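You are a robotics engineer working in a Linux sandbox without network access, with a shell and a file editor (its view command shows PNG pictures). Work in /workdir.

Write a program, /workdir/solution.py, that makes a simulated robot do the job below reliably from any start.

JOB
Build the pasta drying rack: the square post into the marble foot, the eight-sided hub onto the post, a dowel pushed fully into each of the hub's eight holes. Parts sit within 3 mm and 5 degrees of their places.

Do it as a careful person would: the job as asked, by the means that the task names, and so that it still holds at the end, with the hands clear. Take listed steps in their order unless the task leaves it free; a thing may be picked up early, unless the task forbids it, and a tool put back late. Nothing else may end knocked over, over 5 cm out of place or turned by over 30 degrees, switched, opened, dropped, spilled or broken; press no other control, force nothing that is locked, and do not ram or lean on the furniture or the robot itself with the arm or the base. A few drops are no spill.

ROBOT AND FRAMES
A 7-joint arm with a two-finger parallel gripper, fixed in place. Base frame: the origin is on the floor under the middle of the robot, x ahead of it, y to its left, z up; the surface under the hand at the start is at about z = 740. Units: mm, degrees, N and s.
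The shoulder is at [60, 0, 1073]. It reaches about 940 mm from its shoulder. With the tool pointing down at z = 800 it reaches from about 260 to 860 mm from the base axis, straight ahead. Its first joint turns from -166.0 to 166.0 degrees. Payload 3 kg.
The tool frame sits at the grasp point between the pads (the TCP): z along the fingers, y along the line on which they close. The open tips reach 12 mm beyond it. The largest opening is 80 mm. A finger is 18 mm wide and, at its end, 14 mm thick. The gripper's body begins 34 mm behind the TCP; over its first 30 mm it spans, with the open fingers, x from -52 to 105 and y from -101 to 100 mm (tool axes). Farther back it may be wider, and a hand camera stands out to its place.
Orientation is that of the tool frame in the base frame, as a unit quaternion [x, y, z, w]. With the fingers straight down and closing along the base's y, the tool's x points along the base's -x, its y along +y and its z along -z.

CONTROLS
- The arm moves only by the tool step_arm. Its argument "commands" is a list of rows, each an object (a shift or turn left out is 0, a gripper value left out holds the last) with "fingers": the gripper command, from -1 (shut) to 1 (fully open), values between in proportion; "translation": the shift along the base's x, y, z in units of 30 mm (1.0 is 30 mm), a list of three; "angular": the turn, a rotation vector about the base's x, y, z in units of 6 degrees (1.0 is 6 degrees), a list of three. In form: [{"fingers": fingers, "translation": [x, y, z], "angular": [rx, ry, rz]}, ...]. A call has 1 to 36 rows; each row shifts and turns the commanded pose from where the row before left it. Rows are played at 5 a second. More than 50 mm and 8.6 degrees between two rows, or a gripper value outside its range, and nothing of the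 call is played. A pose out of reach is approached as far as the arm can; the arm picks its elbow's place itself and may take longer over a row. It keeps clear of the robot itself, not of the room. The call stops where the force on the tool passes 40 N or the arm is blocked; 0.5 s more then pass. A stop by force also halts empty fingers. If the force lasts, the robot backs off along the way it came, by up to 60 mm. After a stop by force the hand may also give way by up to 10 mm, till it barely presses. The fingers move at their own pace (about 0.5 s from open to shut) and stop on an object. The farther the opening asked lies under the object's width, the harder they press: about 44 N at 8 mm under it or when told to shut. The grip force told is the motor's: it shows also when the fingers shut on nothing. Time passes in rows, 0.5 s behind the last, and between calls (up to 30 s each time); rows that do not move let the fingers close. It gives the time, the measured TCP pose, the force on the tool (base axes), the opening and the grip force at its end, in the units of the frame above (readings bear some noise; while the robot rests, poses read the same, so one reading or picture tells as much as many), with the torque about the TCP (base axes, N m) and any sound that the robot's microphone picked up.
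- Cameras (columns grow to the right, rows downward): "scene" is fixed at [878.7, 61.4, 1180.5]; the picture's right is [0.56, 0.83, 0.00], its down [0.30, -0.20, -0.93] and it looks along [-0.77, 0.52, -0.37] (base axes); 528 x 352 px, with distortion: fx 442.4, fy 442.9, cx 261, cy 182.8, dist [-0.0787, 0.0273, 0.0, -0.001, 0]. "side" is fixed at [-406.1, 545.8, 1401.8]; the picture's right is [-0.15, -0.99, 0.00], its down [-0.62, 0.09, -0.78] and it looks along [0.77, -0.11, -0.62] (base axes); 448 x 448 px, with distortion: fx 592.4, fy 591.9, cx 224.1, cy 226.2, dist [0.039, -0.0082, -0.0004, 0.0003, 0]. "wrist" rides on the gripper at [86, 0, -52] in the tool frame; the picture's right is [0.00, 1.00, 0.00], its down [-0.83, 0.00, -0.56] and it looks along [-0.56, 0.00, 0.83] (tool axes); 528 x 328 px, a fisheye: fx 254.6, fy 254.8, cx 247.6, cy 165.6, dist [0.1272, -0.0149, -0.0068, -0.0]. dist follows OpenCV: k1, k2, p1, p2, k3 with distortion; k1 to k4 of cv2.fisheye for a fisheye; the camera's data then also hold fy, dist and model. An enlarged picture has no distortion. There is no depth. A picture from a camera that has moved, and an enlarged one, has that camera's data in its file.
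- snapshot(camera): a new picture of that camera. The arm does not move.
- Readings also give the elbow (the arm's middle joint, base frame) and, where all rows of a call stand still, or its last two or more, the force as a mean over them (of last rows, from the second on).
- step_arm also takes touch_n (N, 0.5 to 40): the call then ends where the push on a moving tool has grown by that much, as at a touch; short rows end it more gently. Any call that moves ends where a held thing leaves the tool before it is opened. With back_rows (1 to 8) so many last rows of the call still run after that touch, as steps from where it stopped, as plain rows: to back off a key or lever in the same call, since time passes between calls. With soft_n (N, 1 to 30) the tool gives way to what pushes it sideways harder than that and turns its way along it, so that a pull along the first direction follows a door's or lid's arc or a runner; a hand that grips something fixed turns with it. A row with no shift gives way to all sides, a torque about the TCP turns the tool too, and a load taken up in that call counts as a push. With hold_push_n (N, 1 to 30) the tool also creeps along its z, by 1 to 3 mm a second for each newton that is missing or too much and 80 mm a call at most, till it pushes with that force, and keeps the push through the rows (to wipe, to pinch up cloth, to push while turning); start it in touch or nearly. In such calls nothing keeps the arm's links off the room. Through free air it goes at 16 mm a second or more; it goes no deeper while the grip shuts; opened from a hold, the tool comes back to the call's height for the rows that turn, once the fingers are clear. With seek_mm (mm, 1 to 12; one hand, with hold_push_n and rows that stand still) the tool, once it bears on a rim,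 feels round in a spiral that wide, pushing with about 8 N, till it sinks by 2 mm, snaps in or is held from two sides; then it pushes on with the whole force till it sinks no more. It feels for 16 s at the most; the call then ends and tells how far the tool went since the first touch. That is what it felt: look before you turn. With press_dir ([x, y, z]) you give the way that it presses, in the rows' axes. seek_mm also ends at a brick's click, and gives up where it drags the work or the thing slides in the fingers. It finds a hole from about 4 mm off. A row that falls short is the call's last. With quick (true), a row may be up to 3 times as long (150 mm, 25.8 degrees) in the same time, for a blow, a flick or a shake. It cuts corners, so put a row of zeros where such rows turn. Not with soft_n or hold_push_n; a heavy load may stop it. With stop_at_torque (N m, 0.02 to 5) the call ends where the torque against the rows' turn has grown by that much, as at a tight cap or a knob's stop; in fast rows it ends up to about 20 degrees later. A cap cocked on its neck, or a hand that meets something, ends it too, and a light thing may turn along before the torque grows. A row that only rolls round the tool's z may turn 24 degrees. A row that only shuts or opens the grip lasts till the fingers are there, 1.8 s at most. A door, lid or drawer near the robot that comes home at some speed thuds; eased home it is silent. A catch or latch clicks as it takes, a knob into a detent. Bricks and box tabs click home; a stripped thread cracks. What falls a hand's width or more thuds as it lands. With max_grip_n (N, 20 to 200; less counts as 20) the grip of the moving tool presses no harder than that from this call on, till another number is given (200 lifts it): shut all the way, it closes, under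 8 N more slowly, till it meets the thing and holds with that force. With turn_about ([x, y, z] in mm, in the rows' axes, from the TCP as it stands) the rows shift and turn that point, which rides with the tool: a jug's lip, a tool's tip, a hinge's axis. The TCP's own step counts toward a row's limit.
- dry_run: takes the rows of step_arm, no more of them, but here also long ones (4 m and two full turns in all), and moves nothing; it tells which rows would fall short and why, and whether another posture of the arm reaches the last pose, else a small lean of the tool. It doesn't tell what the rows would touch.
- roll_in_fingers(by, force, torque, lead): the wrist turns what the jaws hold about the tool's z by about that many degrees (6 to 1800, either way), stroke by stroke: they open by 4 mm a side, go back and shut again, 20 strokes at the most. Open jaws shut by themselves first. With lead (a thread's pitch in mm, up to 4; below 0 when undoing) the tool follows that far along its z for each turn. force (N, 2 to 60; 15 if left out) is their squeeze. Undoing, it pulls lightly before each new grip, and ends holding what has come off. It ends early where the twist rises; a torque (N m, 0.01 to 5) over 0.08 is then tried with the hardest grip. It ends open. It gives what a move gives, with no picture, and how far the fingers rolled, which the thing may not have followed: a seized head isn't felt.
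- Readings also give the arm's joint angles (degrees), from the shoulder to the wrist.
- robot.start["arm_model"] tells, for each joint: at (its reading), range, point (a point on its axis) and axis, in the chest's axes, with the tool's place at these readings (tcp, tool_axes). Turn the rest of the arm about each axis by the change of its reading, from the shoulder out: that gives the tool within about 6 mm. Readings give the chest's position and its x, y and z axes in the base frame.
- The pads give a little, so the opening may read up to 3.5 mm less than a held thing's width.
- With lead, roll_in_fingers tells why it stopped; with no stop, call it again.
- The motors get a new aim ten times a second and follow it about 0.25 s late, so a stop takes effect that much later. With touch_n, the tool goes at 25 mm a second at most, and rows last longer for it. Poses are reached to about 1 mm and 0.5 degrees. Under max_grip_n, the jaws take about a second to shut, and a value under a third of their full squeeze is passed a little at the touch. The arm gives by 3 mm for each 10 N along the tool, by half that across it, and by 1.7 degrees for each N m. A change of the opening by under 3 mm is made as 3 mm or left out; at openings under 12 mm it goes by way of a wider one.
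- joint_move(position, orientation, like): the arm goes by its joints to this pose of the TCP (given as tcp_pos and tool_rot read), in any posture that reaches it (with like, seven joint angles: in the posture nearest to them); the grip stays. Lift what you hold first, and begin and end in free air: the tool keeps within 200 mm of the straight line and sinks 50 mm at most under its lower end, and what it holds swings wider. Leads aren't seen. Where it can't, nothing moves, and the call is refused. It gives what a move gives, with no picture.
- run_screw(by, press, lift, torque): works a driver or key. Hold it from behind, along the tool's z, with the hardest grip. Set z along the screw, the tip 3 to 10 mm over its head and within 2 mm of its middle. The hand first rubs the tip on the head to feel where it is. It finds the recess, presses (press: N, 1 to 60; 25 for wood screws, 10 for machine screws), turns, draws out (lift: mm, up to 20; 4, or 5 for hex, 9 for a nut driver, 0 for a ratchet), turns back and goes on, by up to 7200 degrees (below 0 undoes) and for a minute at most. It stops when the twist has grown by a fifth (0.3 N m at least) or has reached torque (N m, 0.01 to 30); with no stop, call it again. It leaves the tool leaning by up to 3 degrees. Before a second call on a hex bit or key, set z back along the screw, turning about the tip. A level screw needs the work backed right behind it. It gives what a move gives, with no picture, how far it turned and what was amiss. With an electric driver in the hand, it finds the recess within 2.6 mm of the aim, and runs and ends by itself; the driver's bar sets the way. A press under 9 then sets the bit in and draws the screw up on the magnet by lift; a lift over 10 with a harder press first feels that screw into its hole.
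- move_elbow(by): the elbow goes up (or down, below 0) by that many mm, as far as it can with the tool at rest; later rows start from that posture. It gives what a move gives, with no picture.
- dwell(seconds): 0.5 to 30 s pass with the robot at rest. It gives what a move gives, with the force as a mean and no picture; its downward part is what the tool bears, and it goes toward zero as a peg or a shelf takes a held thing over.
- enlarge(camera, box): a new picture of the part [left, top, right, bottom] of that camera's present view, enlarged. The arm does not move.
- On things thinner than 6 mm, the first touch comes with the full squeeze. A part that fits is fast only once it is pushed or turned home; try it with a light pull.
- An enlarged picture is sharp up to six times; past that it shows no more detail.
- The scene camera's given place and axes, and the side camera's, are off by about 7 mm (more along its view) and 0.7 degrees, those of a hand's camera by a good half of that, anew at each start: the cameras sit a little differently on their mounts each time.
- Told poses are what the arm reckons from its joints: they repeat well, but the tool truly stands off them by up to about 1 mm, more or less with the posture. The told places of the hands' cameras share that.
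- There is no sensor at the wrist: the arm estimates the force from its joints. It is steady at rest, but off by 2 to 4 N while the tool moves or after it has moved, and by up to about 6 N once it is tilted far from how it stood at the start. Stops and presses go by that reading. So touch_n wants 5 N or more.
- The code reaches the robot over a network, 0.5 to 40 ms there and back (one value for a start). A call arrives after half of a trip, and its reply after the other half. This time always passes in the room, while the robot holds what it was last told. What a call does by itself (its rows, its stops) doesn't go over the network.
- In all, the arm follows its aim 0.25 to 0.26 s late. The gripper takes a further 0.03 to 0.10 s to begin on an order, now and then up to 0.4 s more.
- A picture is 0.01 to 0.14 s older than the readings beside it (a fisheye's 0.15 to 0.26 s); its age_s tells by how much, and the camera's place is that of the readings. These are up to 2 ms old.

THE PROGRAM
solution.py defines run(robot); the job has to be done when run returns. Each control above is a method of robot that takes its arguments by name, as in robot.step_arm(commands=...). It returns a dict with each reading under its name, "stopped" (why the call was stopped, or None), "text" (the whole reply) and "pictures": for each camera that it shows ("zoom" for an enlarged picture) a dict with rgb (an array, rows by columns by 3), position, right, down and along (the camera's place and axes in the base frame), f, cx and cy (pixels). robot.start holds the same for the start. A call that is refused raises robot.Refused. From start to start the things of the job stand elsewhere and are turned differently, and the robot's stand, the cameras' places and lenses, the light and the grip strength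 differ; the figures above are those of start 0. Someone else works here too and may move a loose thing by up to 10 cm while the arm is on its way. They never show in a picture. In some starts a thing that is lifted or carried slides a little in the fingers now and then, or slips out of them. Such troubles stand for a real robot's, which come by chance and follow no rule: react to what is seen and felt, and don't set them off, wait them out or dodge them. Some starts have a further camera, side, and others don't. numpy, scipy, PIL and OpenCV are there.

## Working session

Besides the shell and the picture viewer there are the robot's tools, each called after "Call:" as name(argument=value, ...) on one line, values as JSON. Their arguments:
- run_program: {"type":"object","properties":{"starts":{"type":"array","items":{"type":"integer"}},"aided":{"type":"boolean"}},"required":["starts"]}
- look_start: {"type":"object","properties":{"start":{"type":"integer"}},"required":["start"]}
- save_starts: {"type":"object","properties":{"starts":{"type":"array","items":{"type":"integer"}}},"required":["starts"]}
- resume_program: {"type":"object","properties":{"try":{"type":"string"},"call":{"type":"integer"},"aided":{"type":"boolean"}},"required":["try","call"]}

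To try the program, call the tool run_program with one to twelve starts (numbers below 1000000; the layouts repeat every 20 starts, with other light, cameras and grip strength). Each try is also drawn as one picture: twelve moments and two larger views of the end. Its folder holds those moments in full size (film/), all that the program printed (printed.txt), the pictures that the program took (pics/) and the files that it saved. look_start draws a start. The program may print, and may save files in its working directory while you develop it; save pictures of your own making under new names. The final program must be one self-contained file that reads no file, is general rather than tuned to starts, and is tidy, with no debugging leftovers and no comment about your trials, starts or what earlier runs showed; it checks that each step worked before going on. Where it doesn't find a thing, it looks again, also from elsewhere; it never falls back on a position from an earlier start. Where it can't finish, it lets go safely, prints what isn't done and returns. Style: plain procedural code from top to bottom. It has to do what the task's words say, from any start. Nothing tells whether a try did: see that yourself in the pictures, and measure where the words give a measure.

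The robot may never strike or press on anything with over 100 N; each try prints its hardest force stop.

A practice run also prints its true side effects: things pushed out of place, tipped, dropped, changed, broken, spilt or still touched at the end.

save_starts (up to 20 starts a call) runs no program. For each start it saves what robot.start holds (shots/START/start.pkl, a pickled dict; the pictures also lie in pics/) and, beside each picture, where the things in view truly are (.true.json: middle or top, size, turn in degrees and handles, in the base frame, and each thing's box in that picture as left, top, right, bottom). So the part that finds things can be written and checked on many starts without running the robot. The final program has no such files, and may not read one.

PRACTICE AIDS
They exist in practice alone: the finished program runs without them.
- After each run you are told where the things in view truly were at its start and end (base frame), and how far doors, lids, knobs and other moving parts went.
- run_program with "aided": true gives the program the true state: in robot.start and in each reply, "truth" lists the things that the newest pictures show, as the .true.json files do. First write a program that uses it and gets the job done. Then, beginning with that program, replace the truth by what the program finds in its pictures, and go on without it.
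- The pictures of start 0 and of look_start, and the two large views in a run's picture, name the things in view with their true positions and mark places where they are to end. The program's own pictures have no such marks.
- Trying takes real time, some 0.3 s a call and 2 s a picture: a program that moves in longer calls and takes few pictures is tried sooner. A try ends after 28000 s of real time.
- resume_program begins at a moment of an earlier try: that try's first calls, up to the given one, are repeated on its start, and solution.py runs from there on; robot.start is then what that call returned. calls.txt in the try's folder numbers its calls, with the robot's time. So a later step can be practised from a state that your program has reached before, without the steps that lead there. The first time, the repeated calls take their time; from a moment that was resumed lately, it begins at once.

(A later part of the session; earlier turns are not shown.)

Call:
run_program(starts=[93,94,95,96,97,98,99,100,101,102,103,104])

```text
start 93: the program ran to its end; ended at 796 s after 515 calls; force stops 0; side effects: none; picture: runs/039_start93/film.png
truly, at the start (base frame, mm): marble foot middle [387.0, 641.0, 767.0], turned 50.0 degrees; square post middle [515.0, 712.0, 752.0], turned -41.0 degrees; eight-sided hub middle [225.0, 543.0, 779.0], turned -14.0 degrees; dowel middle [384.0, 356.0, 758.0], turned 39.0 degrees; dowel middle [410.0, 377.0, 758.0], turned 39.0 degrees; dowel middle [436.0, 399.0, 758.0], turned 39.0 degrees; dowel middle [462.0, 421.0, 758.0], turned 39.0 degrees; dowel middle [489.0, 442.0, 758.0], turned 39.0 degrees; dowel middle [515.0, 464.0, 758.0], turned 39.0 degrees; dowel middle [541.0, 485.0, 758.0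], turned 39.0 degrees; dowel middle [568.0, 507.0, 758.0], turned 39.0 degrees; whey pan middle [615.0, 290.0, 751.0], turned 45.0 degrees; dowel rest middle [476.0, 432.0, 749.0], turned -51.0 degrees; curd mould middle [686.0, 149.0, 773.0], turned 45.0 degrees
truly, at the end (base frame, mm): marble foot middle [387.0, 641.0, 767.0], turned 51.0 degrees; square post middle [387.0, 641.0, 866.0], turned 141.0 degrees; eight-sided hub middle [387.0, 641.0, 997.0], turned -39.0 degrees; dowel middle [396.0, 543.0, 996.0], turned 127.0 degrees; dowel middle [462.0, 579.0, 995.0], turned 66.0 degrees; dowel middle [324.0, 565.0, 995.0], turned -23.0 degrees; dowel middle [484.0, 651.0, 996.0], turned 102.0 degrees; dowel middle [449.0, 717.0, 996.0], turned 146.0 degrees; dowel middle [289.0, 632.0, 995.0], turned -69.0 degrees; dowel middle [377.0, 739.0, 996.0], turned -16.0 degrees; dowel middle [311.0, 703.0, 996.0], turned -110.0 degrees; dowel rest middle [475.0, 430.0, 749.0], turned -51.0 degrees
truly, parts that move: brown mailer right inner wall turns from 90 (shut) to 0 (open) degrees: 0 at the start, 0 to 0 on the way, 0 at the end; brown mailer right wall top turns from 90 (shut) to 0 (open) degrees: 0 at the start, 0 to 0 on the way, 0 at the end; brown mailer right outer wall turns from 90 (shut) to 0 (open) degrees: -0 at the start, -0 to -0 on the way, -0 at the end; brown mailer right back ear turns from 90 (shut) to 0 (open) degrees: 0 at the start, 0 to 0 on the way, 0 at the end; brown mailer right front ear turns from 90 (shut) to 0 (open) degrees: -0 at the start, -0 to -0 on the way, -0 at the end; brown mailer right lid wing turns from 90 (shut) to 0 (open) degrees: 0 at the start, 0 to 0 on the way, 0 at the end
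The rack is built.

start 94: the program ran to its end; ended at 760 s after 514 calls; force stops 0; side effects: none; picture: runs/039_start94/film.png
truly, at the start (base frame, mm): marble foot middle [306.0, 636.0, 767.0], turned -50.0 degrees; square post middle [464.0, 683.0, 752.0], turned -36.0 degrees; eight-sided hub middle [204.0, 516.0, 779.0], turned -161.0 degrees; dowel middle [366.0, 345.0, 758.0], turned 53.0 degrees; dowel middle [387.0, 373.0, 758.0], turned 53.0 degrees; dowel middle [407.0, 400.0, 758.0], turned 53.0 degrees; dowel middle [427.0, 427.0, 758.0], turned 53.0 degrees; dowel middle [447.0, 455.0, 758.0], turned 53.0 degrees; dowel middle [468.0, 482.0, 758.0], turned 53.0 degrees; dowel middle [488.0, 509.0, 758.0], turned 53.0 degrees; dowel middle [508.0, 536.0, 758.0], turned 53.0 degrees; brown mailer right front ear middle [20.0, 684.0, 741.0], turned to -0.0 degrees (shut 90.0, open 0.0); brown mailer right inner wall middle [132.0, 695.0, 741.0], turned to 0.0 degrees (shut 90.0, open 0.0); brown mailer right wall top middle [109.0, 717.0, 741.0], turned to 0.0 degrees (shut 90.0, open 0.0); dowel rest middle [438.0, 442.0, 749.0], turned -37.0 degrees; brown mailer right outer wall middle [86.0, 740.0, 741.0], turned to -0.0 degrees (shut 90.0, open 0.0)
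truly, at the end (base frame, mm): marble foot middle [306.0, 636.0, 767.0], turned -50.0 degrees; square post middle [306.0, 636.0, 866.0], turned 40.0 degrees; eight-sided hub middle [306.0, 636.0, 997.0], turned -140.0 degrees; dowel middle [298.0, 539.0, 996.0], turned 51.0 degrees; dowel middle [369.0, 561.0, 995.0], turned 55.0 degrees; dowel middle [404.0, 629.0, 996.0], turned 104.0 degrees; dowel middle [231.0, 573.0, 995.0], turned -33.0 degrees; dowel middle [380.0, 700.0, 995.0], turned 135.0 degrees; dowel middle [313.0, 734.0, 996.0], turned -23.0 degrees; dowel middle [208.0, 644.0, 995.0], turned -78.0 degrees; dowel middle [242.0, 711.0, 995.0], turned -123.0 degrees; dowel rest middle [438.0, 441.0, 749.0], turned -37.0 degrees
truly, parts that move: brown mailer right front ear turns from 90 (shut) to 0 (open) degrees: -0 at the start, -0 to -0 on the way, -0 at the end; brown mailer right inner wall turns from 90 (shut) to 0 (open) degrees: 0 at the start, 0 to 0 on the way, 0 at the end; brown mailer right wall top turns from 90 (shut) to 0 (open) degrees: 0 at the start, 0 to 0 on the way, 0 at the end; brown mailer right outer wall turns from 90 (shut) to 0 (open) degrees: -0 at the start, -0 to -0 on the way, -0 at the end; brown mailer right back ear turns from 90 (shut) to 0 (open) degrees: 0 at the start, 0 to 0 on the way, 0 at the end; brown mailer right lid wing turns from 90 (shut) to 0 (open) degrees: 0 at the start, 0 to 0 on the way, 0 at the end
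The rack is built.

start 95: the program ran to its end; ended at 798 s after 527 calls; force stops 0; side effects: none; picture: runs/039_start95/film.png
truly, at the start (base frame, mm): marble foot middle [340.0, 675.0, 767.0], turned -125.0 degrees; square post middle [465.0, 764.0, 752.0], turned -45.0 degrees; eight-sided hub middle [222.0, 557.0, 779.0], turned -50.0 degrees; dowel middle [384.0, 392.0, 758.0], turned 45.0 degrees; dowel middle [408.0, 416.0, 758.0], turned 45.0 degrees; dowel middle [432.0, 440.0, 758.0], turned 45.0 degrees; dowel middle [456.0, 464.0, 758.0], turned 45.0 degrees; dowel middle [480.0, 488.0, 758.0], turned 45.0 degrees; dowel middle [504.0, 512.0, 758.0], turned 45.0 degrees; dowel middle [529.0, 536.0, 758.0], turned 45.0 degrees; dowel middle [553.0, 560.0, 758.0], turned 45.0 degrees; curd mould middle [651.0, 184.0, 773.0], turned 45.0 degrees; whey pan middle [580.0, 325.0, 751.0], turned 45.0 degrees
truly, at the end (base frame, mm): marble foot middle [340.0, 675.0, 767.0], turned -125.0 degrees; square post middle [340.0, 675.0, 866.0], turned 55.0 degrees; eight-sided hub middle [340.0, 675.0, 997.0], turned -35.0 degrees; dowel middle [356.0, 579.0, 996.0], turned 29.0 degrees; dowel middle [420.0, 619.0, 995.0], turned 69.0 degrees; dowel middle [283.0, 596.0, 995.0], turned -20.0 degrees; dowel middle [437.0, 692.0, 996.0], turned 106.0 degrees; dowel middle [397.0, 756.0, 996.0], turned -145.0 degrees; dowel middle [243.0, 659.0, 995.0], turned -64.0 degrees; dowel middle [323.0, 772.0, 996.0], turned -12.0 degrees; dowel middle [259.0, 731.0, 995.0], turned -109.0 degrees; dowel rest middle [467.0, 474.0, 749.0], turned -45.0 degrees
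truly, parts that move: brown mailer right inner wall turns from 90 (shut) to 0 (open) degrees: 0 at the start, 0 to 0 on the way, 0 at the end; brown mailer right wall top turns from 90 (shut) to 0 (open) degrees: 0 at the start, 0 to 0 on the way, 0 at the end; brown mailer right outer wall turns from 90 (shut) to 0 (open) degrees: -0 at the start, -0 to -0 on the way, -0 at the end; brown mailer right back ear turns from 90 (shut) to 0 (open) degrees: 0 at the start, 0 to 0 on the way, 0 at the end; brown mailer right front ear turns from 90 (shut) to 0 (open) degrees: -0 at the start, -0 to -0 on the way, -0 at the end; brown mailer right lid wing turns from 90 (shut) to 0 (open) degrees: 0 at the start, 0 to 0 on the way, 0 at the end
The rack is built.

start 96: the program ran to its end; ended at 795 s after 521 calls; force stops 0; side effects: none; picture: runs/039_start96/film.png
truly, at the start (base frame, mm): marble foot middle [259.0, 593.0, 767.0], turned -115.0 degrees; square post middle [436.0, 639.0, 752.0], turned -45.0 degrees; eight-sided hub middle [167.0, 439.0, 779.0], turned 128.0 degrees; dowel middle [314.0, 287.0, 758.0], turned 53.0 degrees; dowel middle [335.0, 315.0, 758.0], turned 53.0 degrees; dowel middle [355.0, 342.0, 758.0], turned 53.0 degrees; dowel middle [376.0, 369.0, 758.0], turned 53.0 degrees; dowel middle [396.0, 396.0, 758.0], turned 53.0 degrees; dowel middle [417.0, 423.0, 758.0], turned 53.0 degrees; dowel middle [437.0, 450.0, 758.0], turned 53.0 degrees; dowel middle [457.0, 478.0, 758.0], turned 53.0 degrees; curd mould middle [580.0, 113.0, 773.0], turned 45.0 degrees; whey pan middle [509.0, 255.0, 751.0], turned 45.0 degrees; follower disc middle [665.0, 198.0, 754.0], turned 45.0 degrees; dowel rest middle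 [386.0, 383.0, 749.0], turned -37.0 degrees; press base middle [710.0, 435.0, 856.0], turned 45.0 degrees
truly, at the end (base frame, mm): marble foot middle [258.0, 594.0, 767.0], turned -114.0 degrees; square post middle [258.0, 594.0, 866.0], turned 156.0 degrees; eight-sided hub middle [258.0, 594.0, 997.0], turned 156.0 degrees; dowel middle [294.0, 503.0, 995.0], turned 32.0 degrees; dowel middle [218.0, 505.0, 995.0], turned -11.0 degrees; dowel middle [348.0, 555.0, 995.0], turned 79.0 degrees; dowel middle [349.0, 630.0, 995.0], turned 121.0 degrees; dowel middle [166.0, 561.0, 995.0], turned -57.0 degrees; dowel middle [298.0, 684.0, 995.0], turned 168.0 degrees; dowel middle [225.0, 687.0, 995.0], turned -145.0 degrees; dowel middle [169.0, 636.0, 996.0], turned -109.0 degrees; dowel rest middle [386.0, 382.0, 749.0], turned -37.0 degrees
truly, parts that move: brown mailer right inner wall turns from 90 (shut) to 0 (open) degrees: 0 at the start, 0 to 0 on the way, 0 at the end; brown mailer right wall top turns from 90 (shut) to 0 (open) degrees: 0 at the start, 0 to 0 on the way, 0 at the end; brown mailer right outer wall turns from 90 (shut) to 0 (open) degrees: -0 at the start, -0 to -0 on the way, -0 at the end; brown mailer right back ear turns from 90 (shut) to 0 (open) degrees: 0 at the start, 0 to 0 on the way, 0 at the end; brown mailer right front ear turns from 90 (shut) to 0 (open) degrees: -0 at the start, -0 to -0 on the way, -0 at the end; brown mailer right lid wing turns from 90 (shut) to 0 (open) degrees: 0 at the start, 0 to 0 on the way, 0 at the end
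The rack is built.

start 97: the program ran to its end; ended at 859 s after 587 calls; force stops 0; side effects: none; picture: runs/039_start97/film.png
truly, at the start (base frame, mm): marble foot middle [320.0, 555.0, 767.0], turned -51.0 degrees; square post middle [491.0, 653.0, 752.0], turned -53.0 degrees; eight-sided hub middle [163.0, 501.0, 779.0], turned 135.0 degrees; dowel middle [388.0, 329.0, 758.0], turned 42.0 degrees; dowel middle [413.0, 352.0, 758.0], turned 42.0 degrees; dowel middle [439.0, 374.0, 758.0], turned 42.0 degrees; dowel middle [464.0, 397.0, 758.0], turned 42.0 degrees; dowel middle [489.0, 420.0, 758.0], turned 42.0 degrees; dowel middle [515.0, 442.0, 758.0], turned 42.0 degrees; dowel middle [540.0, 465.0, 758.0], turned 42.0 degrees; dowel middle [565.0, 488.0, 758.0], turned 42.0 degrees; brown mailer right inner wall middle [167.0, 660.0, 741.0], turned to 0.0 degrees (shut 90.0, open 0.0); brown mailer right wall top middle [145.0, 682.0, 741.0], turned to 0.0 degrees (shut 90.0, open 0.0); brown mailer right front ear middle [56.0, 648.0, 741.0], turned to -0.0 degrees (shut 90.0, open 0.0); brown mailer right outer wall middle [122.0, 705.0, 741.0], turned to -0.0 degrees (shut 90.0, open 0.0); brown mailer right back ear middle [178.0, 771.0, 741.0], turned to 0.0 degrees (shut 90.0, open 0.0)
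truly, at the end (base frame, mm): marble foot middle [323.0, 555.0, 767.0], turned -48.0 degrees; square post middle [323.0, 554.0, 866.0], turned 132.0 degrees; eight-sided hub middle [323.0, 555.0, 997.0], turned 132.0 degrees; dowel middle [389.0, 482.0, 995.0], turned 45.0 degrees; dowel middle [317.0, 457.0, 995.0], turned 9.0 degrees; dowel middle [421.0, 550.0, 995.0], turned 100.0 degrees; dowel middle [396.0, 620.0, 995.0], turned 144.0 degrees; dowel middle [251.0, 488.0, 995.0], turned -48.0 degrees; dowel middle [328.0, 653.0, 995.0], turned -167.0 degrees; dowel middle [225.0, 559.0, 995.0], turned -77.0 degrees; dowel middle [258.0, 629.0, 995.0], turned -123.0 degrees; dowel rest middle [479.0, 411.0, 749.0], turned -48.0 degrees
truly, parts that move: brown mailer right inner wall turns from 90 (shut) to 0 (open) degrees: 0 at the start, 0 to 0 on the way, 0 at the end; brown mailer right wall top turns from 90 (shut) to 0 (open) degrees: 0 at the start, 0 to 0 on the way, 0 at the end; brown mailer right front ear turns from 90 (shut) to 0 (open) degrees: -0 at the start, -0 to -0 on the way, -0 at the end; brown mailer right outer wall turns from 90 (shut) to 0 (open) degrees: -0 at the start, -0 to -0 on the way, -0 at the end; brown mailer right back ear turns from 90 (shut) to 0 (open) degrees: 0 at the start, 0 to 0 on the way, 0 at the end; brown mailer right lid wing turns from 90 (shut) to 0 (open) degrees: 0 at the start, 0 to 0 on the way, 0 at the end; brown mailer front wall turns from 90 (shut) to 0 (open) degrees: 0 at the start, 0 to 0 on the way, 0 at the end
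Trouble: the dowel slipped out of the fingers.
Trouble: the dowel slipped out of the fingers.
The rack is built.

start 98: the program ran to its end; ended at 765 s after 495 calls; force stops 0; side effects: none; picture: runs/039_start98/film.png
truly, at the start (base frame, mm): marble foot middle [353.0, 679.0, 767.0], turned -50.0 degrees; square post middle [487.0, 716.0, 752.0], turned -41.0 degrees; eight-sided hub middle [278.0, 511.0, 779.0], turned -154.0 degrees; dowel middle [386.0, 392.0, 758.0], turned 53.0 degrees; dowel middle [406.0, 419.0, 758.0], turned 53.0 degrees; dowel middle [427.0, 446.0, 758.0], turned 53.0 degrees; dowel middle [447.0, 473.0, 758.0], turned 53.0 degrees; dowel middle [467.0, 501.0, 758.0], turned 53.0 degrees; dowel middle [488.0, 528.0, 758.0], turned 53.0 degrees; dowel middle [508.0, 555.0, 758.0], turned 53.0 degrees; dowel middle [529.0, 582.0, 758.0], turned 53.0 degrees; dowel rest middle [458.0, 488.0, 749.0], turned -37.0 degrees; brown mailer right inner wall middle [167.0, 730.0, 741.0], turned to 0.0 degrees (shut 90.0, open 0.0); brown mailer right wall top middle [144.0, 753.0, 741.0], turned to 0.0 degrees (shut 90.0, open 0.0); brown mailer right front ear middle [55.0, 719.0, 741.0], turned to -0.0 degrees (shut 90.0, open 0.0); brown mailer right outer wall middle [121.0, 776.0, 741.0], turned to -0.0 degrees (shut 90.0, open 0.0)
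truly, at the end (base frame, mm): marble foot middle [353.0, 679.0, 767.0], turned -50.0 degrees; square post middle [353.0, 679.0, 866.0], turned 130.0 degrees; eight-sided hub middle [353.0, 679.0, 997.0], turned -140.0 degrees; dowel middle [345.0, 582.0, 996.0], turned 16.0 degrees; dowel middle [417.0, 605.0, 995.0], turned 54.0 degrees; dowel middle [451.0, 671.0, 996.0], turned 89.0 degrees; dowel middle [279.0, 616.0, 995.0], turned -35.0 degrees; dowel middle [428.0, 743.0, 995.0], turned 134.0 degrees; dowel middle [361.0, 777.0, 996.0], turned -63.0 degrees; dowel middle [255.0, 688.0, 995.0], turned -77.0 degrees; dowel middle [290.0, 755.0, 996.0], turned 20.0 degrees; dowel rest middle [456.0, 486.0, 749.0], turned -37.0 degrees
truly, parts that move: brown mailer right inner wall turns from 90 (shut) to 0 (open) degrees: 0 at the start, 0 to 0 on the way, 0 at the end; brown mailer right wall top turns from 90 (shut) to 0 (open) degrees: 0 at the start, 0 to 0 on the way, 0 at the end; brown mailer right front ear turns from 90 (shut) to 0 (open) degrees: -0 at the start, -0 to -0 on the way, -0 at the end; brown mailer right outer wall turns from 90 (shut) to 0 (open) degrees: -0 at the start, -0 to -0 on the way, -0 at the end; brown mailer right back ear turns from 90 (shut) to 0 (open) degrees: 0 at the start, 0 to 0 on the way, 0 at the end; brown mailer right lid wing turns from 90 (shut) to 0 (open) degrees: 0 at the start, 0 to 0 on the way, 0 at the end
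The rack is built.

start 99: the program ran to its end; ended at 858 s after 581 calls; force stops 0; side effects: none; picture: runs/039_start99/film.png
truly, at the start (base frame, mm): marble foot middle [413.0, 609.0, 767.0], turned 132.0 degrees; square post middle [579.0, 642.0, 752.0], turned -40.0 degrees; eight-sided hub middle [310.0, 465.0, 779.0], turned -130.0 degrees; dowel middle [408.0, 332.0, 758.0], turned 42.0 degrees; dowel middle [434.0, 355.0, 758.0], turned 42.0 degrees; dowel middle [459.0, 377.0, 758.0], turned 42.0 degrees; dowel middle [484.0, 400.0, 758.0], turned 42.0 degrees; dowel middle [510.0, 423.0, 758.0], turned 42.0 degrees; dowel middle [535.0, 445.0, 758.0], turned 42.0 degrees; dowel middle [560.0, 468.0, 758.0], turned 42.0 degrees; dowel middle [586.0, 491.0, 758.0], turned 42.0 degrees
truly, at the end (base frame, mm): marble foot middle [412.0, 609.0, 767.0], turned 132.0 degrees; square post middle [412.0, 609.0, 866.0], turned 132.0 degrees; eight-sided hub middle [412.0, 609.0, 997.0], turned -138.0 degrees; dowel middle [407.0, 511.0, 996.0], turned 157.0 degrees; dowel middle [478.0, 536.0, 995.0], turned 58.0 degrees; dowel middle [339.0, 544.0, 995.0], turned -32.0 degrees; dowel middle [511.0, 607.0, 995.0], turned 93.0 degrees; dowel middle [485.0, 675.0, 996.0], turned 137.0 degrees; dowel middle [314.0, 615.0, 995.0], turned -78.0 degrees; dowel middle [417.0, 707.0, 996.0], turned -34.0 degrees; dowel middle [347.0, 682.0, 996.0], turned -119.0 degrees; dowel rest middle [495.0, 409.0, 749.0], turned -48.0 degrees
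truly, parts that move: brown mailer right inner wall turns from 90 (shut) to 0 (open) degrees: 0 at the start, 0 to 0 on the way, 0 at the end; brown mailer right wall top turns from 90 (shut) to 0 (open) degrees: 0 at the start, 0 to 0 on the way, 0 at the end; brown mailer right outer wall turns from 90 (shut) to 0 (open) degrees: -0 at the start, -0 to -0 on the way, -0 at the end; brown mailer right back ear turns from 90 (shut) to 0 (open) degrees: 0 at the start, 0 to 0 on the way, 0 at the end; brown mailer right front ear turns from 90 (shut) to 0 (open) degrees: -0 at the start, -0 to -0 on the way, -0 at the end; brown mailer right lid wing turns from 90 (shut) to 0 (open) degrees: 0 at the start, 0 to 0 on the way, 0 at the end
Trouble: the hub slipped out of the fingers.
Trouble: the dowel slipped out of the fingers.
The rack is built.

start 100: the program ran to its end; ended at 801 s after 538 calls; force stops 0; side effects: none; picture: runs/039_start100/film.png
truly, at the start (base frame, mm): marble foot middle [235.0, 616.0, 767.0], turned -130.0 degrees; square post middle [430.0, 653.0, 752.0], turned -49.0 degrees; eight-sided hub middle [97.0, 537.0, 779.0], turned 43.0 degrees; dowel middle [260.0, 375.0, 758.0], turned 38.0 degrees; dowel middle [287.0, 395.0, 758.0], turned 38.0 degrees; dowel middle [313.0, 416.0, 758.0], turned 38.0 degrees; dowel middle [340.0, 437.0, 758.0], turned 38.0 degrees; dowel middle [367.0, 458.0, 758.0], turned 38.0 degrees; dowel middle [394.0, 478.0, 758.0], turned 38.0 degrees; dowel middle [421.0, 499.0, 758.0], turned 38.0 degrees; dowel middle [448.0, 520.0, 758.0], turned 38.0 degrees; whey pan middle [474.0, 290.0, 751.0], turned 45.0 degrees; dowel rest middle [354.0, 448.0, 749.0], turned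 -52.0 degrees; curd mould middle [544.0, 148.0, 773.0], turned 45.0 degrees; follower disc middle [629.0, 233.0, 754.0], turned 45.0 degrees; press base middle [675.0, 470.0, 856.0], turned 45.0 degrees
truly, at the end (base frame, mm): marble foot middle [235.0, 616.0, 767.0], turned -130.0 degrees; square post middle [235.0, 616.0, 866.0], turned 140.0 degrees; eight-sided hub middle [235.0, 616.0, 997.0], turned 50.0 degrees; dowel middle [244.0, 518.0, 996.0], turned 133.0 degrees; dowel middle [311.0, 554.0, 995.0], turned 64.0 degrees; dowel middle [172.0, 541.0, 995.0], turned -26.0 degrees; dowel middle [333.0, 626.0, 995.0], turned 109.0 degrees; dowel middle [297.0, 693.0, 996.0], turned 146.0 degrees; dowel middle [137.0, 608.0, 995.0], turned -73.0 degrees; dowel middle [227.0, 714.0, 996.0], turned -19.0 degrees; dowel middle [161.0, 681.0, 995.0], turned -115.0 degrees; dowel rest middle [353.0, 447.0, 749.0], turned -52.0 degrees
truly, parts that move: brown mailer right inner wall turns from 90 (shut) to 0 (open) degrees: 0 at the start, 0 to 0 on the way, 0 at the end; brown mailer right wall top turns from 90 (shut) to 0 (open) degrees: 0 at the start, 0 to 0 on the way, 0 at the end; brown mailer right outer wall turns from 90 (shut) to 0 (open) degrees: -0 at the start, -0 to -0 on the way, -0 at the end; brown mailer right back ear turns from 90 (shut) to 0 (open) degrees: 0 at the start, 0 to 0 on the way, 0 at the end; brown mailer right lid wing turns from 90 (shut) to 0 (open) degrees: 0 at the start, 0 to 0 on the way, 0 at the end; brown mailer right front ear turns from 90 (shut) to 0 (open) degrees: -0 at the start, -0 to -0 on the way, -0 at the end
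The rack is built.

start 101: the program ran to its end; ended at 860 s after 587 calls; force stops 0; side effects: none; picture: runs/039_start101/film.png
truly, at the start (base frame, mm): marble foot middle [455.0, 577.0, 767.0], turned -48.0 degrees; square post middle [573.0, 650.0, 752.0], turned -47.0 degrees; eight-sided hub middle [300.0, 498.0, 779.0], turned -73.0 degrees; dowel middle [463.0, 301.0, 758.0], turned 39.0 degrees; dowel middle [489.0, 322.0, 758.0], turned 39.0 degrees; dowel middle [516.0, 344.0, 758.0], turned 39.0 degrees; dowel middle [543.0, 365.0, 758.0], turned 39.0 degrees; dowel middle [569.0, 386.0, 758.0], turned 39.0 degrees; dowel middle [596.0, 407.0, 758.0], turned 39.0 degrees; dowel middle [622.0, 429.0, 758.0], turned 39.0 degrees; dowel middle [649.0, 450.0, 758.0], turned 39.0 degrees; brown mailer right front ear middle [162.0, 613.0, 741.0], turned to -0.0 degrees (shut 90.0, open 0.0); brown mailer right inner wall middle [273.0, 624.0, 741.0], turned to 0.0 degrees (shut 90.0, open 0.0)
truly, at the end (base frame, mm): marble foot middle [455.0, 578.0, 767.0], turned -47.0 degrees; square post middle [455.0, 578.0, 866.0], turned 133.0 degrees; eight-sided hub middle [455.0, 578.0, 997.0], turned -47.0 degrees; dowel middle [451.0, 480.0, 995.0], turned 16.0 degrees; dowel middle [521.0, 505.0, 995.0], turned 55.0 degrees; dowel middle [553.0, 571.0, 996.0], turned 91.0 degrees; dowel middle [384.0, 509.0, 995.0], turned -31.0 degrees; dowel middle [528.0, 643.0, 996.0], turned 136.0 degrees; dowel middle [357.0, 579.0, 995.0], turned -76.0 degrees; dowel middle [461.0, 676.0, 996.0], turned -22.0 degrees; dowel middle [388.0, 650.0, 995.0], turned -122.0 degrees; dowel rest middle [554.0, 374.0, 749.0], turned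 -51.0 degrees
truly, parts that move: brown mailer right front ear turns from 90 (shut) to 0 (open) degrees: -0 at the start, -0 to -0 on the way, -0 at the end; brown mailer right inner wall turns from 90 (shut) to 0 (open) degrees: 0 at the start, 0 to 0 on the way, 0 at the end; brown mailer right wall top turns from 90 (shut) to 0 (open) degrees: 0 at the start, 0 to 0 on the way, 0 at the end; brown mailer right outer wall turns from 90 (shut) to 0 (open) degrees: -0 at the start, -0 to -0 on the way, -0 at the end; brown mailer right back ear turns from 90 (shut) to 0 (open) degrees: 0 at the start, 0 to 0 on the way, 0 at the end; brown mailer right lid wing turns from 90 (shut) to 0 (open) degrees: 0 at the start, 0 to 0 on the way, 0 at the end
The rack is built.

start 102: the program ran to its end; ended at 814 s after 551 calls; force stops 0; side effects: none; picture: runs/039_start102/film.png
truly, at the start (base frame, mm): marble foot middle [277.0, 652.0, 767.0], turned 37.0 degrees; square post middle [382.0, 741.0, 752.0], turned -46.0 degrees; eight-sided hub middle [103.0, 591.0, 779.0], turned 20.0 degrees; dowel middle [287.0, 365.0, 758.0], turned 45.0 degrees; dowel middle [311.0, 389.0, 758.0], turned 45.0 degrees; dowel middle [335.0, 413.0, 758.0], turned 45.0 degrees; dowel middle [359.0, 437.0, 758.0], turned 45.0 degrees; dowel middle [383.0, 461.0, 758.0], turned 45.0 degrees; dowel middle [407.0, 485.0, 758.0], turned 45.0 degrees; dowel middle [431.0, 509.0, 758.0], turned 45.0 degrees; dowel middle [455.0, 533.0, 758.0], turned 45.0 degrees; curd mould middle [580.0, 184.0, 773.0], turned 45.0 degrees; whey pan middle [509.0, 325.0, 751.0], turned 45.0 degrees; follower disc middle [665.0, 269.0, 754.0], turned 45.0 degrees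; dowel rest middle [371.0, 450.0, 749.0], turned -45.0 degrees
truly, at the end (base frame, mm): marble foot middle [277.0, 652.0, 767.0], turned 37.0 degrees; square post middle [277.0, 652.0, 866.0], turned 127.0 degrees; eight-sided hub middle [277.0, 652.0, 997.0], turned 37.0 degrees; dowel middle [263.0, 555.0, 996.0], turned 11.0 degrees; dowel middle [336.0, 574.0, 995.0], turned 54.0 degrees; dowel middle [374.0, 638.0, 995.0], turned 100.0 degrees; dowel middle [199.0, 593.0, 995.0], turned -38.0 degrees; dowel middle [356.0, 711.0, 995.0], turned 130.0 degrees; dowel middle [292.0, 749.0, 995.0], turned -172.0 degrees; dowel middle [180.0, 667.0, 995.0], turned -83.0 degrees; dowel middle [219.0, 731.0, 996.0], turned 17.0 degrees; dowel rest middle [370.0, 449.0, 749.0], turned -45.0 degrees
truly, parts that move: brown mailer right inner wall turns from 90 (shut) to 0 (open) degrees: 0 at the start, 0 to 0 on the way, 0 at the end; brown mailer right wall top turns from 90 (shut) to 0 (open) degrees: 0 at the start, 0 to 0 on the way, 0 at the end; brown mailer right outer wall turns from 90 (shut) to 0 (open) degrees: -0 at the start, -0 to -0 on the way, -0 at the end; brown mailer right back ear turns from 90 (shut) to 0 (open) degrees: 0 at the start, 0 to 0 on the way, 0 at the end; brown mailer right front ear turns from 90 (shut) to 0 (open) degrees: -0 at the start, -0 to -0 on the way, -0 at the end; brown mailer right lid wing turns from 90 (shut) to 0 (open) degrees: 0 at the start, 0 to 0 on the way, 0 at the end
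The rack is built.

start 103: the program ran to its end; ended at 820 s after 566 calls; force stops 0; side effects: none; picture: runs/039_start103/film.png
truly, at the start (base frame, mm): marble foot middle [260.0, 627.0, 767.0], turned -54.0 degrees; square post middle [423.0, 700.0, 752.0], turned -38.0 degrees; eight-sided hub middle [214.0, 458.0, 779.0], turned 139.0 degrees; dowel middle [314.0, 346.0, 758.0], turned 48.0 degrees; dowel middle [337.0, 372.0, 758.0], turned 48.0 degrees; dowel middle [360.0, 397.0, 758.0], turned 48.0 degrees; dowel middle [383.0, 422.0, 758.0], turned 48.0 degrees; dowel middle [406.0, 447.0, 758.0], turned 48.0 degrees; dowel middle [429.0, 472.0, 758.0], turned 48.0 degrees; dowel middle [452.0, 497.0, 758.0], turned 48.0 degrees; dowel middle [475.0, 522.0, 758.0], turned 48.0 degrees; dowel rest middle [395.0, 435.0, 749.0], turned -42.0 degrees; brown mailer right inner wall middle [131.0, 695.0, 741.0], turned to 0.0 degrees (shut 90.0, open 0.0)
truly, at the end (base frame, mm): marble foot middle [260.0, 627.0, 767.0], turned -54.0 degrees; square post middle [260.0, 627.0, 866.0], turned 36.0 degrees; eight-sided hub middle [259.0, 627.0, 997.0], turned 126.0 degrees; dowel middle [317.0, 548.0, 995.0], turned 52.0 degrees; dowel middle [244.0, 530.0, 996.0], turned 124.0 degrees; dowel middle [357.0, 613.0, 995.0], turned 96.0 degrees; dowel middle [180.0, 570.0, 995.0], turned -38.0 degrees; dowel middle [339.0, 685.0, 996.0], turned 131.0 degrees; dowel middle [274.0, 724.0, 995.0], turned -173.0 degrees; dowel middle [163.0, 642.0, 995.0], turned -83.0 degrees; dowel middle [202.0, 707.0, 995.0], turned -126.0 degrees; dowel rest middle [392.0, 432.0, 749.0], turned -42.0 degrees
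truly, parts that move: brown mailer right inner wall turns from 90 (shut) to 0 (open) degrees: 0 at the start, 0 to 0 on the way, 0 at the end; brown mailer right wall top turns from 90 (shut) to 0 (open) degrees: 0 at the start, 0 to 0 on the way, 0 at the end; brown mailer right outer wall turns from 90 (shut) to 0 (open) degrees: -0 at the start, -0 to -0 on the way, -0 at the end; brown mailer right front ear turns from 90 (shut) to 0 (open) degrees: -0 at the start, -0 to -0 on the way, -0 at the end; brown mailer right back ear turns from 90 (shut) to 0 (open) degrees: 0 at the start, 0 to 0 on the way, 0 at the end; brown mailer right lid wing turns from 90 (shut) to 0 (open) degrees: 0 at the start, 0 to 0 on the way, 0 at the end; brown mailer front wall turns from 90 (shut) to 0 (open) degrees: 0 at the start, 0 to 0 on the way, 0 at the end
Trouble: the hub isn't where it was.
Trouble: the dowel slipped out of the fingers.
The rack is built.

start 104: the program ran to its end; ended at 738 s after 499 calls; force stops 0; side effects: none; picture: runs/039_start104/film.png
truly, at the start (base frame, mm): marble foot middle [303.0, 599.0, 767.0], turned -31.0 degrees; square post middle [501.0, 587.0, 752.0], turned -40.0 degrees; eight-sided hub middle [252.0, 417.0, 779.0], turned -48.0 degrees; dowel middle [370.0, 290.0, 758.0], turned 45.0 degrees; dowel middle [394.0, 315.0, 758.0], turned 45.0 degrees; dowel middle [418.0, 339.0, 758.0], turned 45.0 degrees; dowel middle [442.0, 363.0, 758.0], turned 45.0 degrees; dowel middle [466.0, 387.0, 758.0], turned 45.0 degrees; dowel middle [490.0, 411.0, 758.0], turned 45.0 degrees; dowel middle [514.0, 435.0, 758.0], turned 45.0 degrees; dowel middle [538.0, 459.0, 758.0], turned 45.0 degrees;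 dowel rest middle [455.0, 375.0, 749.0], turned -45.0 degrees; whey pan middle [580.0, 255.0, 751.0], turned 45.0 degrees; curd mould middle [650.0, 113.0, 773.0], turned 45.0 degrees; follower disc middle [735.0, 198.0, 754.0], turned 45.0 degrees
truly, at the end (base frame, mm): marble foot middle [303.0, 599.0, 767.0], turned -31.0 degrees; square post middle [303.0, 599.0, 866.0], turned 149.0 degrees; eight-sided hub middle [303.0, 600.0, 997.0], turned -31.0 degrees; dowel middle [327.0, 505.0, 996.0], turned 45.0 degrees; dowel middle [387.0, 549.0, 995.0], turned 73.0 degrees; dowel middle [252.0, 516.0, 995.0], turned -16.0 degrees; dowel middle [398.0, 624.0, 995.0], turned 119.0 degrees; dowel middle [353.0, 684.0, 995.0], turned 166.0 degrees; dowel middle [208.0, 576.0, 995.0], turned -61.0 degrees; dowel middle [278.0, 695.0, 995.0], turned -146.0 degrees; dowel middle [219.0, 651.0, 995.0], turned -104.0 degrees; dowel rest middle [454.0, 374.0, 749.0], turned -45.0 degrees
truly, parts that move: brown mailer right inner wall turns from 90 (shut) to 0 (open) degrees: 0 at the start, 0 to 0 on the way, 0 at the end; brown mailer right wall top turns from 90 (shut) to 0 (open) degrees: 0 at the start, 0 to 0 on the way, 0 at the end; brown mailer right front ear turns from 90 (shut) to 0 (open) degrees: -0 at the start, -0 to -0 on the way, -0 at the end; brown mailer right outer wall turns from 90 (shut) to 0 (open) degrees: -0 at the start, -0 to -0 on the way, -0 at the end; brown mailer right back ear turns from 90 (shut) to 0 (open) degrees: 0 at the start, 0 to 0 on the way, 0 at the end; brown mailer right lid wing turns from 90 (shut) to 0 (open) degrees: 0 at the start, 0 to 0 on the way, 0 at the end
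The rack is built.
```

```bash
cd /workdir; ls; ls runs | tail -15; wc -l src/*.py; grep "TROUBLE\|GAUGED" runs/039_*/log.txt | cut -c1-220 | head -40
```

```text
__pycache__
base.py
dbg.py
drops_028.txt
drops_off.txt
ed.py
exp1.py
exp2.py
exp3.py
exp4.py
exp5.py
exp6.py
exp7.py
exp8.py
exp9.py
exph.py
expj.py
expk.py
expl.py
feas.py
geo1.py
hand.py
lg.sh
lib.py
mk.sh
mont.py
off.py
old
pics
rect.py
runs
shots
solution.py
src
start0
t1.py
t10.py
t11.py
t12.py
t13.py
t14.py
t15.py
t16.py
t17.py
t18.py
t19.py
t2.py
t20.py
t21.py
t22.py
t23.py
t24.py
t25.py
t26.py
t27.py
t28.py
t29.py
t3.py
t30.py
t30p.py
t31.py
t32.py
t33.py
t34.py
t35.py
t36.py
t37.py
t38.py
t39.py
t4.py
t40.py
t41.py
t42.py
t43.py
t44.py
t45.py
t46.py
t47.py
t48.py
t49.py
t5.py
t50.py
t6.py
t7.py
t8.py
t9.py
tab.py
tdet.py
tmp
038_start49
038_start50
038_start51
039_start100
039_start101
039_start102
039_start103
039_start104
039_start93
039_start94
039_start95
039_start96
039_start97
039_start98
039_start99
  189 src/10_head.py
  238 src/20_arm.py
  440 src/30_vision.py
  166 src/35_room.py
  179 src/40_find.py
  146 src/45_grip.py
  136 src/50_post.py
  126 src/60_hub.py
  289 src/70_dowels.py
  113 src/80_run.py
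 2022 total
runs/039_start100/log.txt:[537 798s]   GAUGED {0: 22.1, 1: 21.8, 2: 21.7, 3: 21.4, 4: 21.9, 5: 21.8, 6: 21.9, 7: 21.5}
runs/039_start101/log.txt:[525 789s]   GAUGED {0: 21.8, 1: 21.9, 2: 22.2, 3: 23.3, 4: 21.9, 5: 21.7, 6: 15.6, 7: 21.7}
runs/039_start101/log.txt:[586 857s]   GAUGED {0: 21.8, 1: 21.4, 2: 21.4, 3: 21.5, 4: 21.4, 5: 21.6, 6: 22.0, 7: 21.6}
runs/039_start102/log.txt:[494 756s]   GAUGED {0: 19.1, 1: 21.9, 2: 21.7, 3: 23.0, 4: 21.6, 5: 21.9, 6: 22.0, 7: 22.0}
runs/039_start102/log.txt:[550 812s]   GAUGED {0: 22.0, 1: 21.8, 2: 21.4, 3: 23.1, 4: 23.0, 5: 21.8, 6: 21.8, 7: 21.8}
runs/039_start103/log.txt:[89 131s] !! TROUBLE the hub isn't where it was ['<module>', 'run', 'run', 'build', 'pick_hub', 'measure'] q 0.21 d033
runs/039_start103/log.txt:[410 636s] !! TROUBLE the dowel slipped out of the fingers ['run', 'build', 'pick_dowel', 'move', 'glide', 'note'] q 0.95 d088 d089
runs/039_start103/log.txt:[564 818s]   GAUGED {0: 21.9, 1: 21.8, 2: 22.3, 3: 22.0, 4: 21.6, 5: 21.4, 6: 21.5, 7: 21.8}
runs/039_start104/log.txt:[498 735s]   GAUGED {0: 21.9, 1: 21.4, 2: 23.4, 3: 21.9, 4: 21.7, 5: 22.2, 6: 21.9, 7: 21.9}
runs/039_start93/log.txt:[514 794s]   GAUGED {0: 21.6, 1: 21.5, 2: 21.9, 3: 22.0, 4: 22.0, 5: 22.1, 6: 22.1, 7: 22.1}
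runs/039_start94/log.txt:[512 758s]   GAUGED {0: 21.9, 1: 21.7, 2: 22.0, 3: 23.1, 4: 23.5, 5: 22.0, 6: 22.3, 7: 22.5}
runs/039_start95/log.txt:[526 795s]   GAUGED {0: 21.5, 1: 21.9, 2: 21.9, 3: 22.3, 4: 22.0, 5: 22.0, 6: 21.5, 7: 21.7}
runs/039_start96/log.txt:[520 792s]   GAUGED {0: 21.7, 1: 21.6, 2: 22.9, 3: 21.4, 4: 21.9, 5: 21.9, 6: 21.9, 7: 21.9}
runs/039_start97/log.txt:[255 408s] !! TROUBLE the dowel slipped out of the fingers ['build', 'pick_dowel', 'rise', 'move', 'glide', 'note'] q 0.95 d055 d056
runs/039_start97/log.txt:[473 718s] !! TROUBLE the dowel slipped out of the fingers ['run', 'build', 'pick_dowel', 'move', 'glide', 'note'] q 0.95 d113 d114
runs/039_start97/log.txt:[586 857s]   GAUGED {0: 21.9, 1: 21.8, 2: 22.8, 3: 21.6, 4: 21.6, 5: 21.6, 6: 21.6, 7: 21.8}
runs/039_start98/log.txt:[494 763s]   GAUGED {0: 21.7, 1: 22.0, 2: 22.0, 3: 23.2, 4: 21.7, 5: 21.7, 6: 21.6, 7: 21.8}
runs/039_start99/log.txt:[97 147s] !! TROUBLE the hub slipped out of the fingers ['build', 'pick_hub', 'move', 'glide', 'note'] q 0.89 d033
runs/039_start99/log.txt:[340 536s] !! TROUBLE the dowel slipped out of the fingers ['build', 'pick_dowel', 'rise', 'move', 'glide', 'note'] q 0.98 d078 d079
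runs/039_start99/log.txt:[580 856s]   GAUGED {0: 22.0, 1: 22.0, 2: 21.9, 3: 23.0, 4: 21.6, 5: 22.0, 6: 22.3, 7: 21.9}
```

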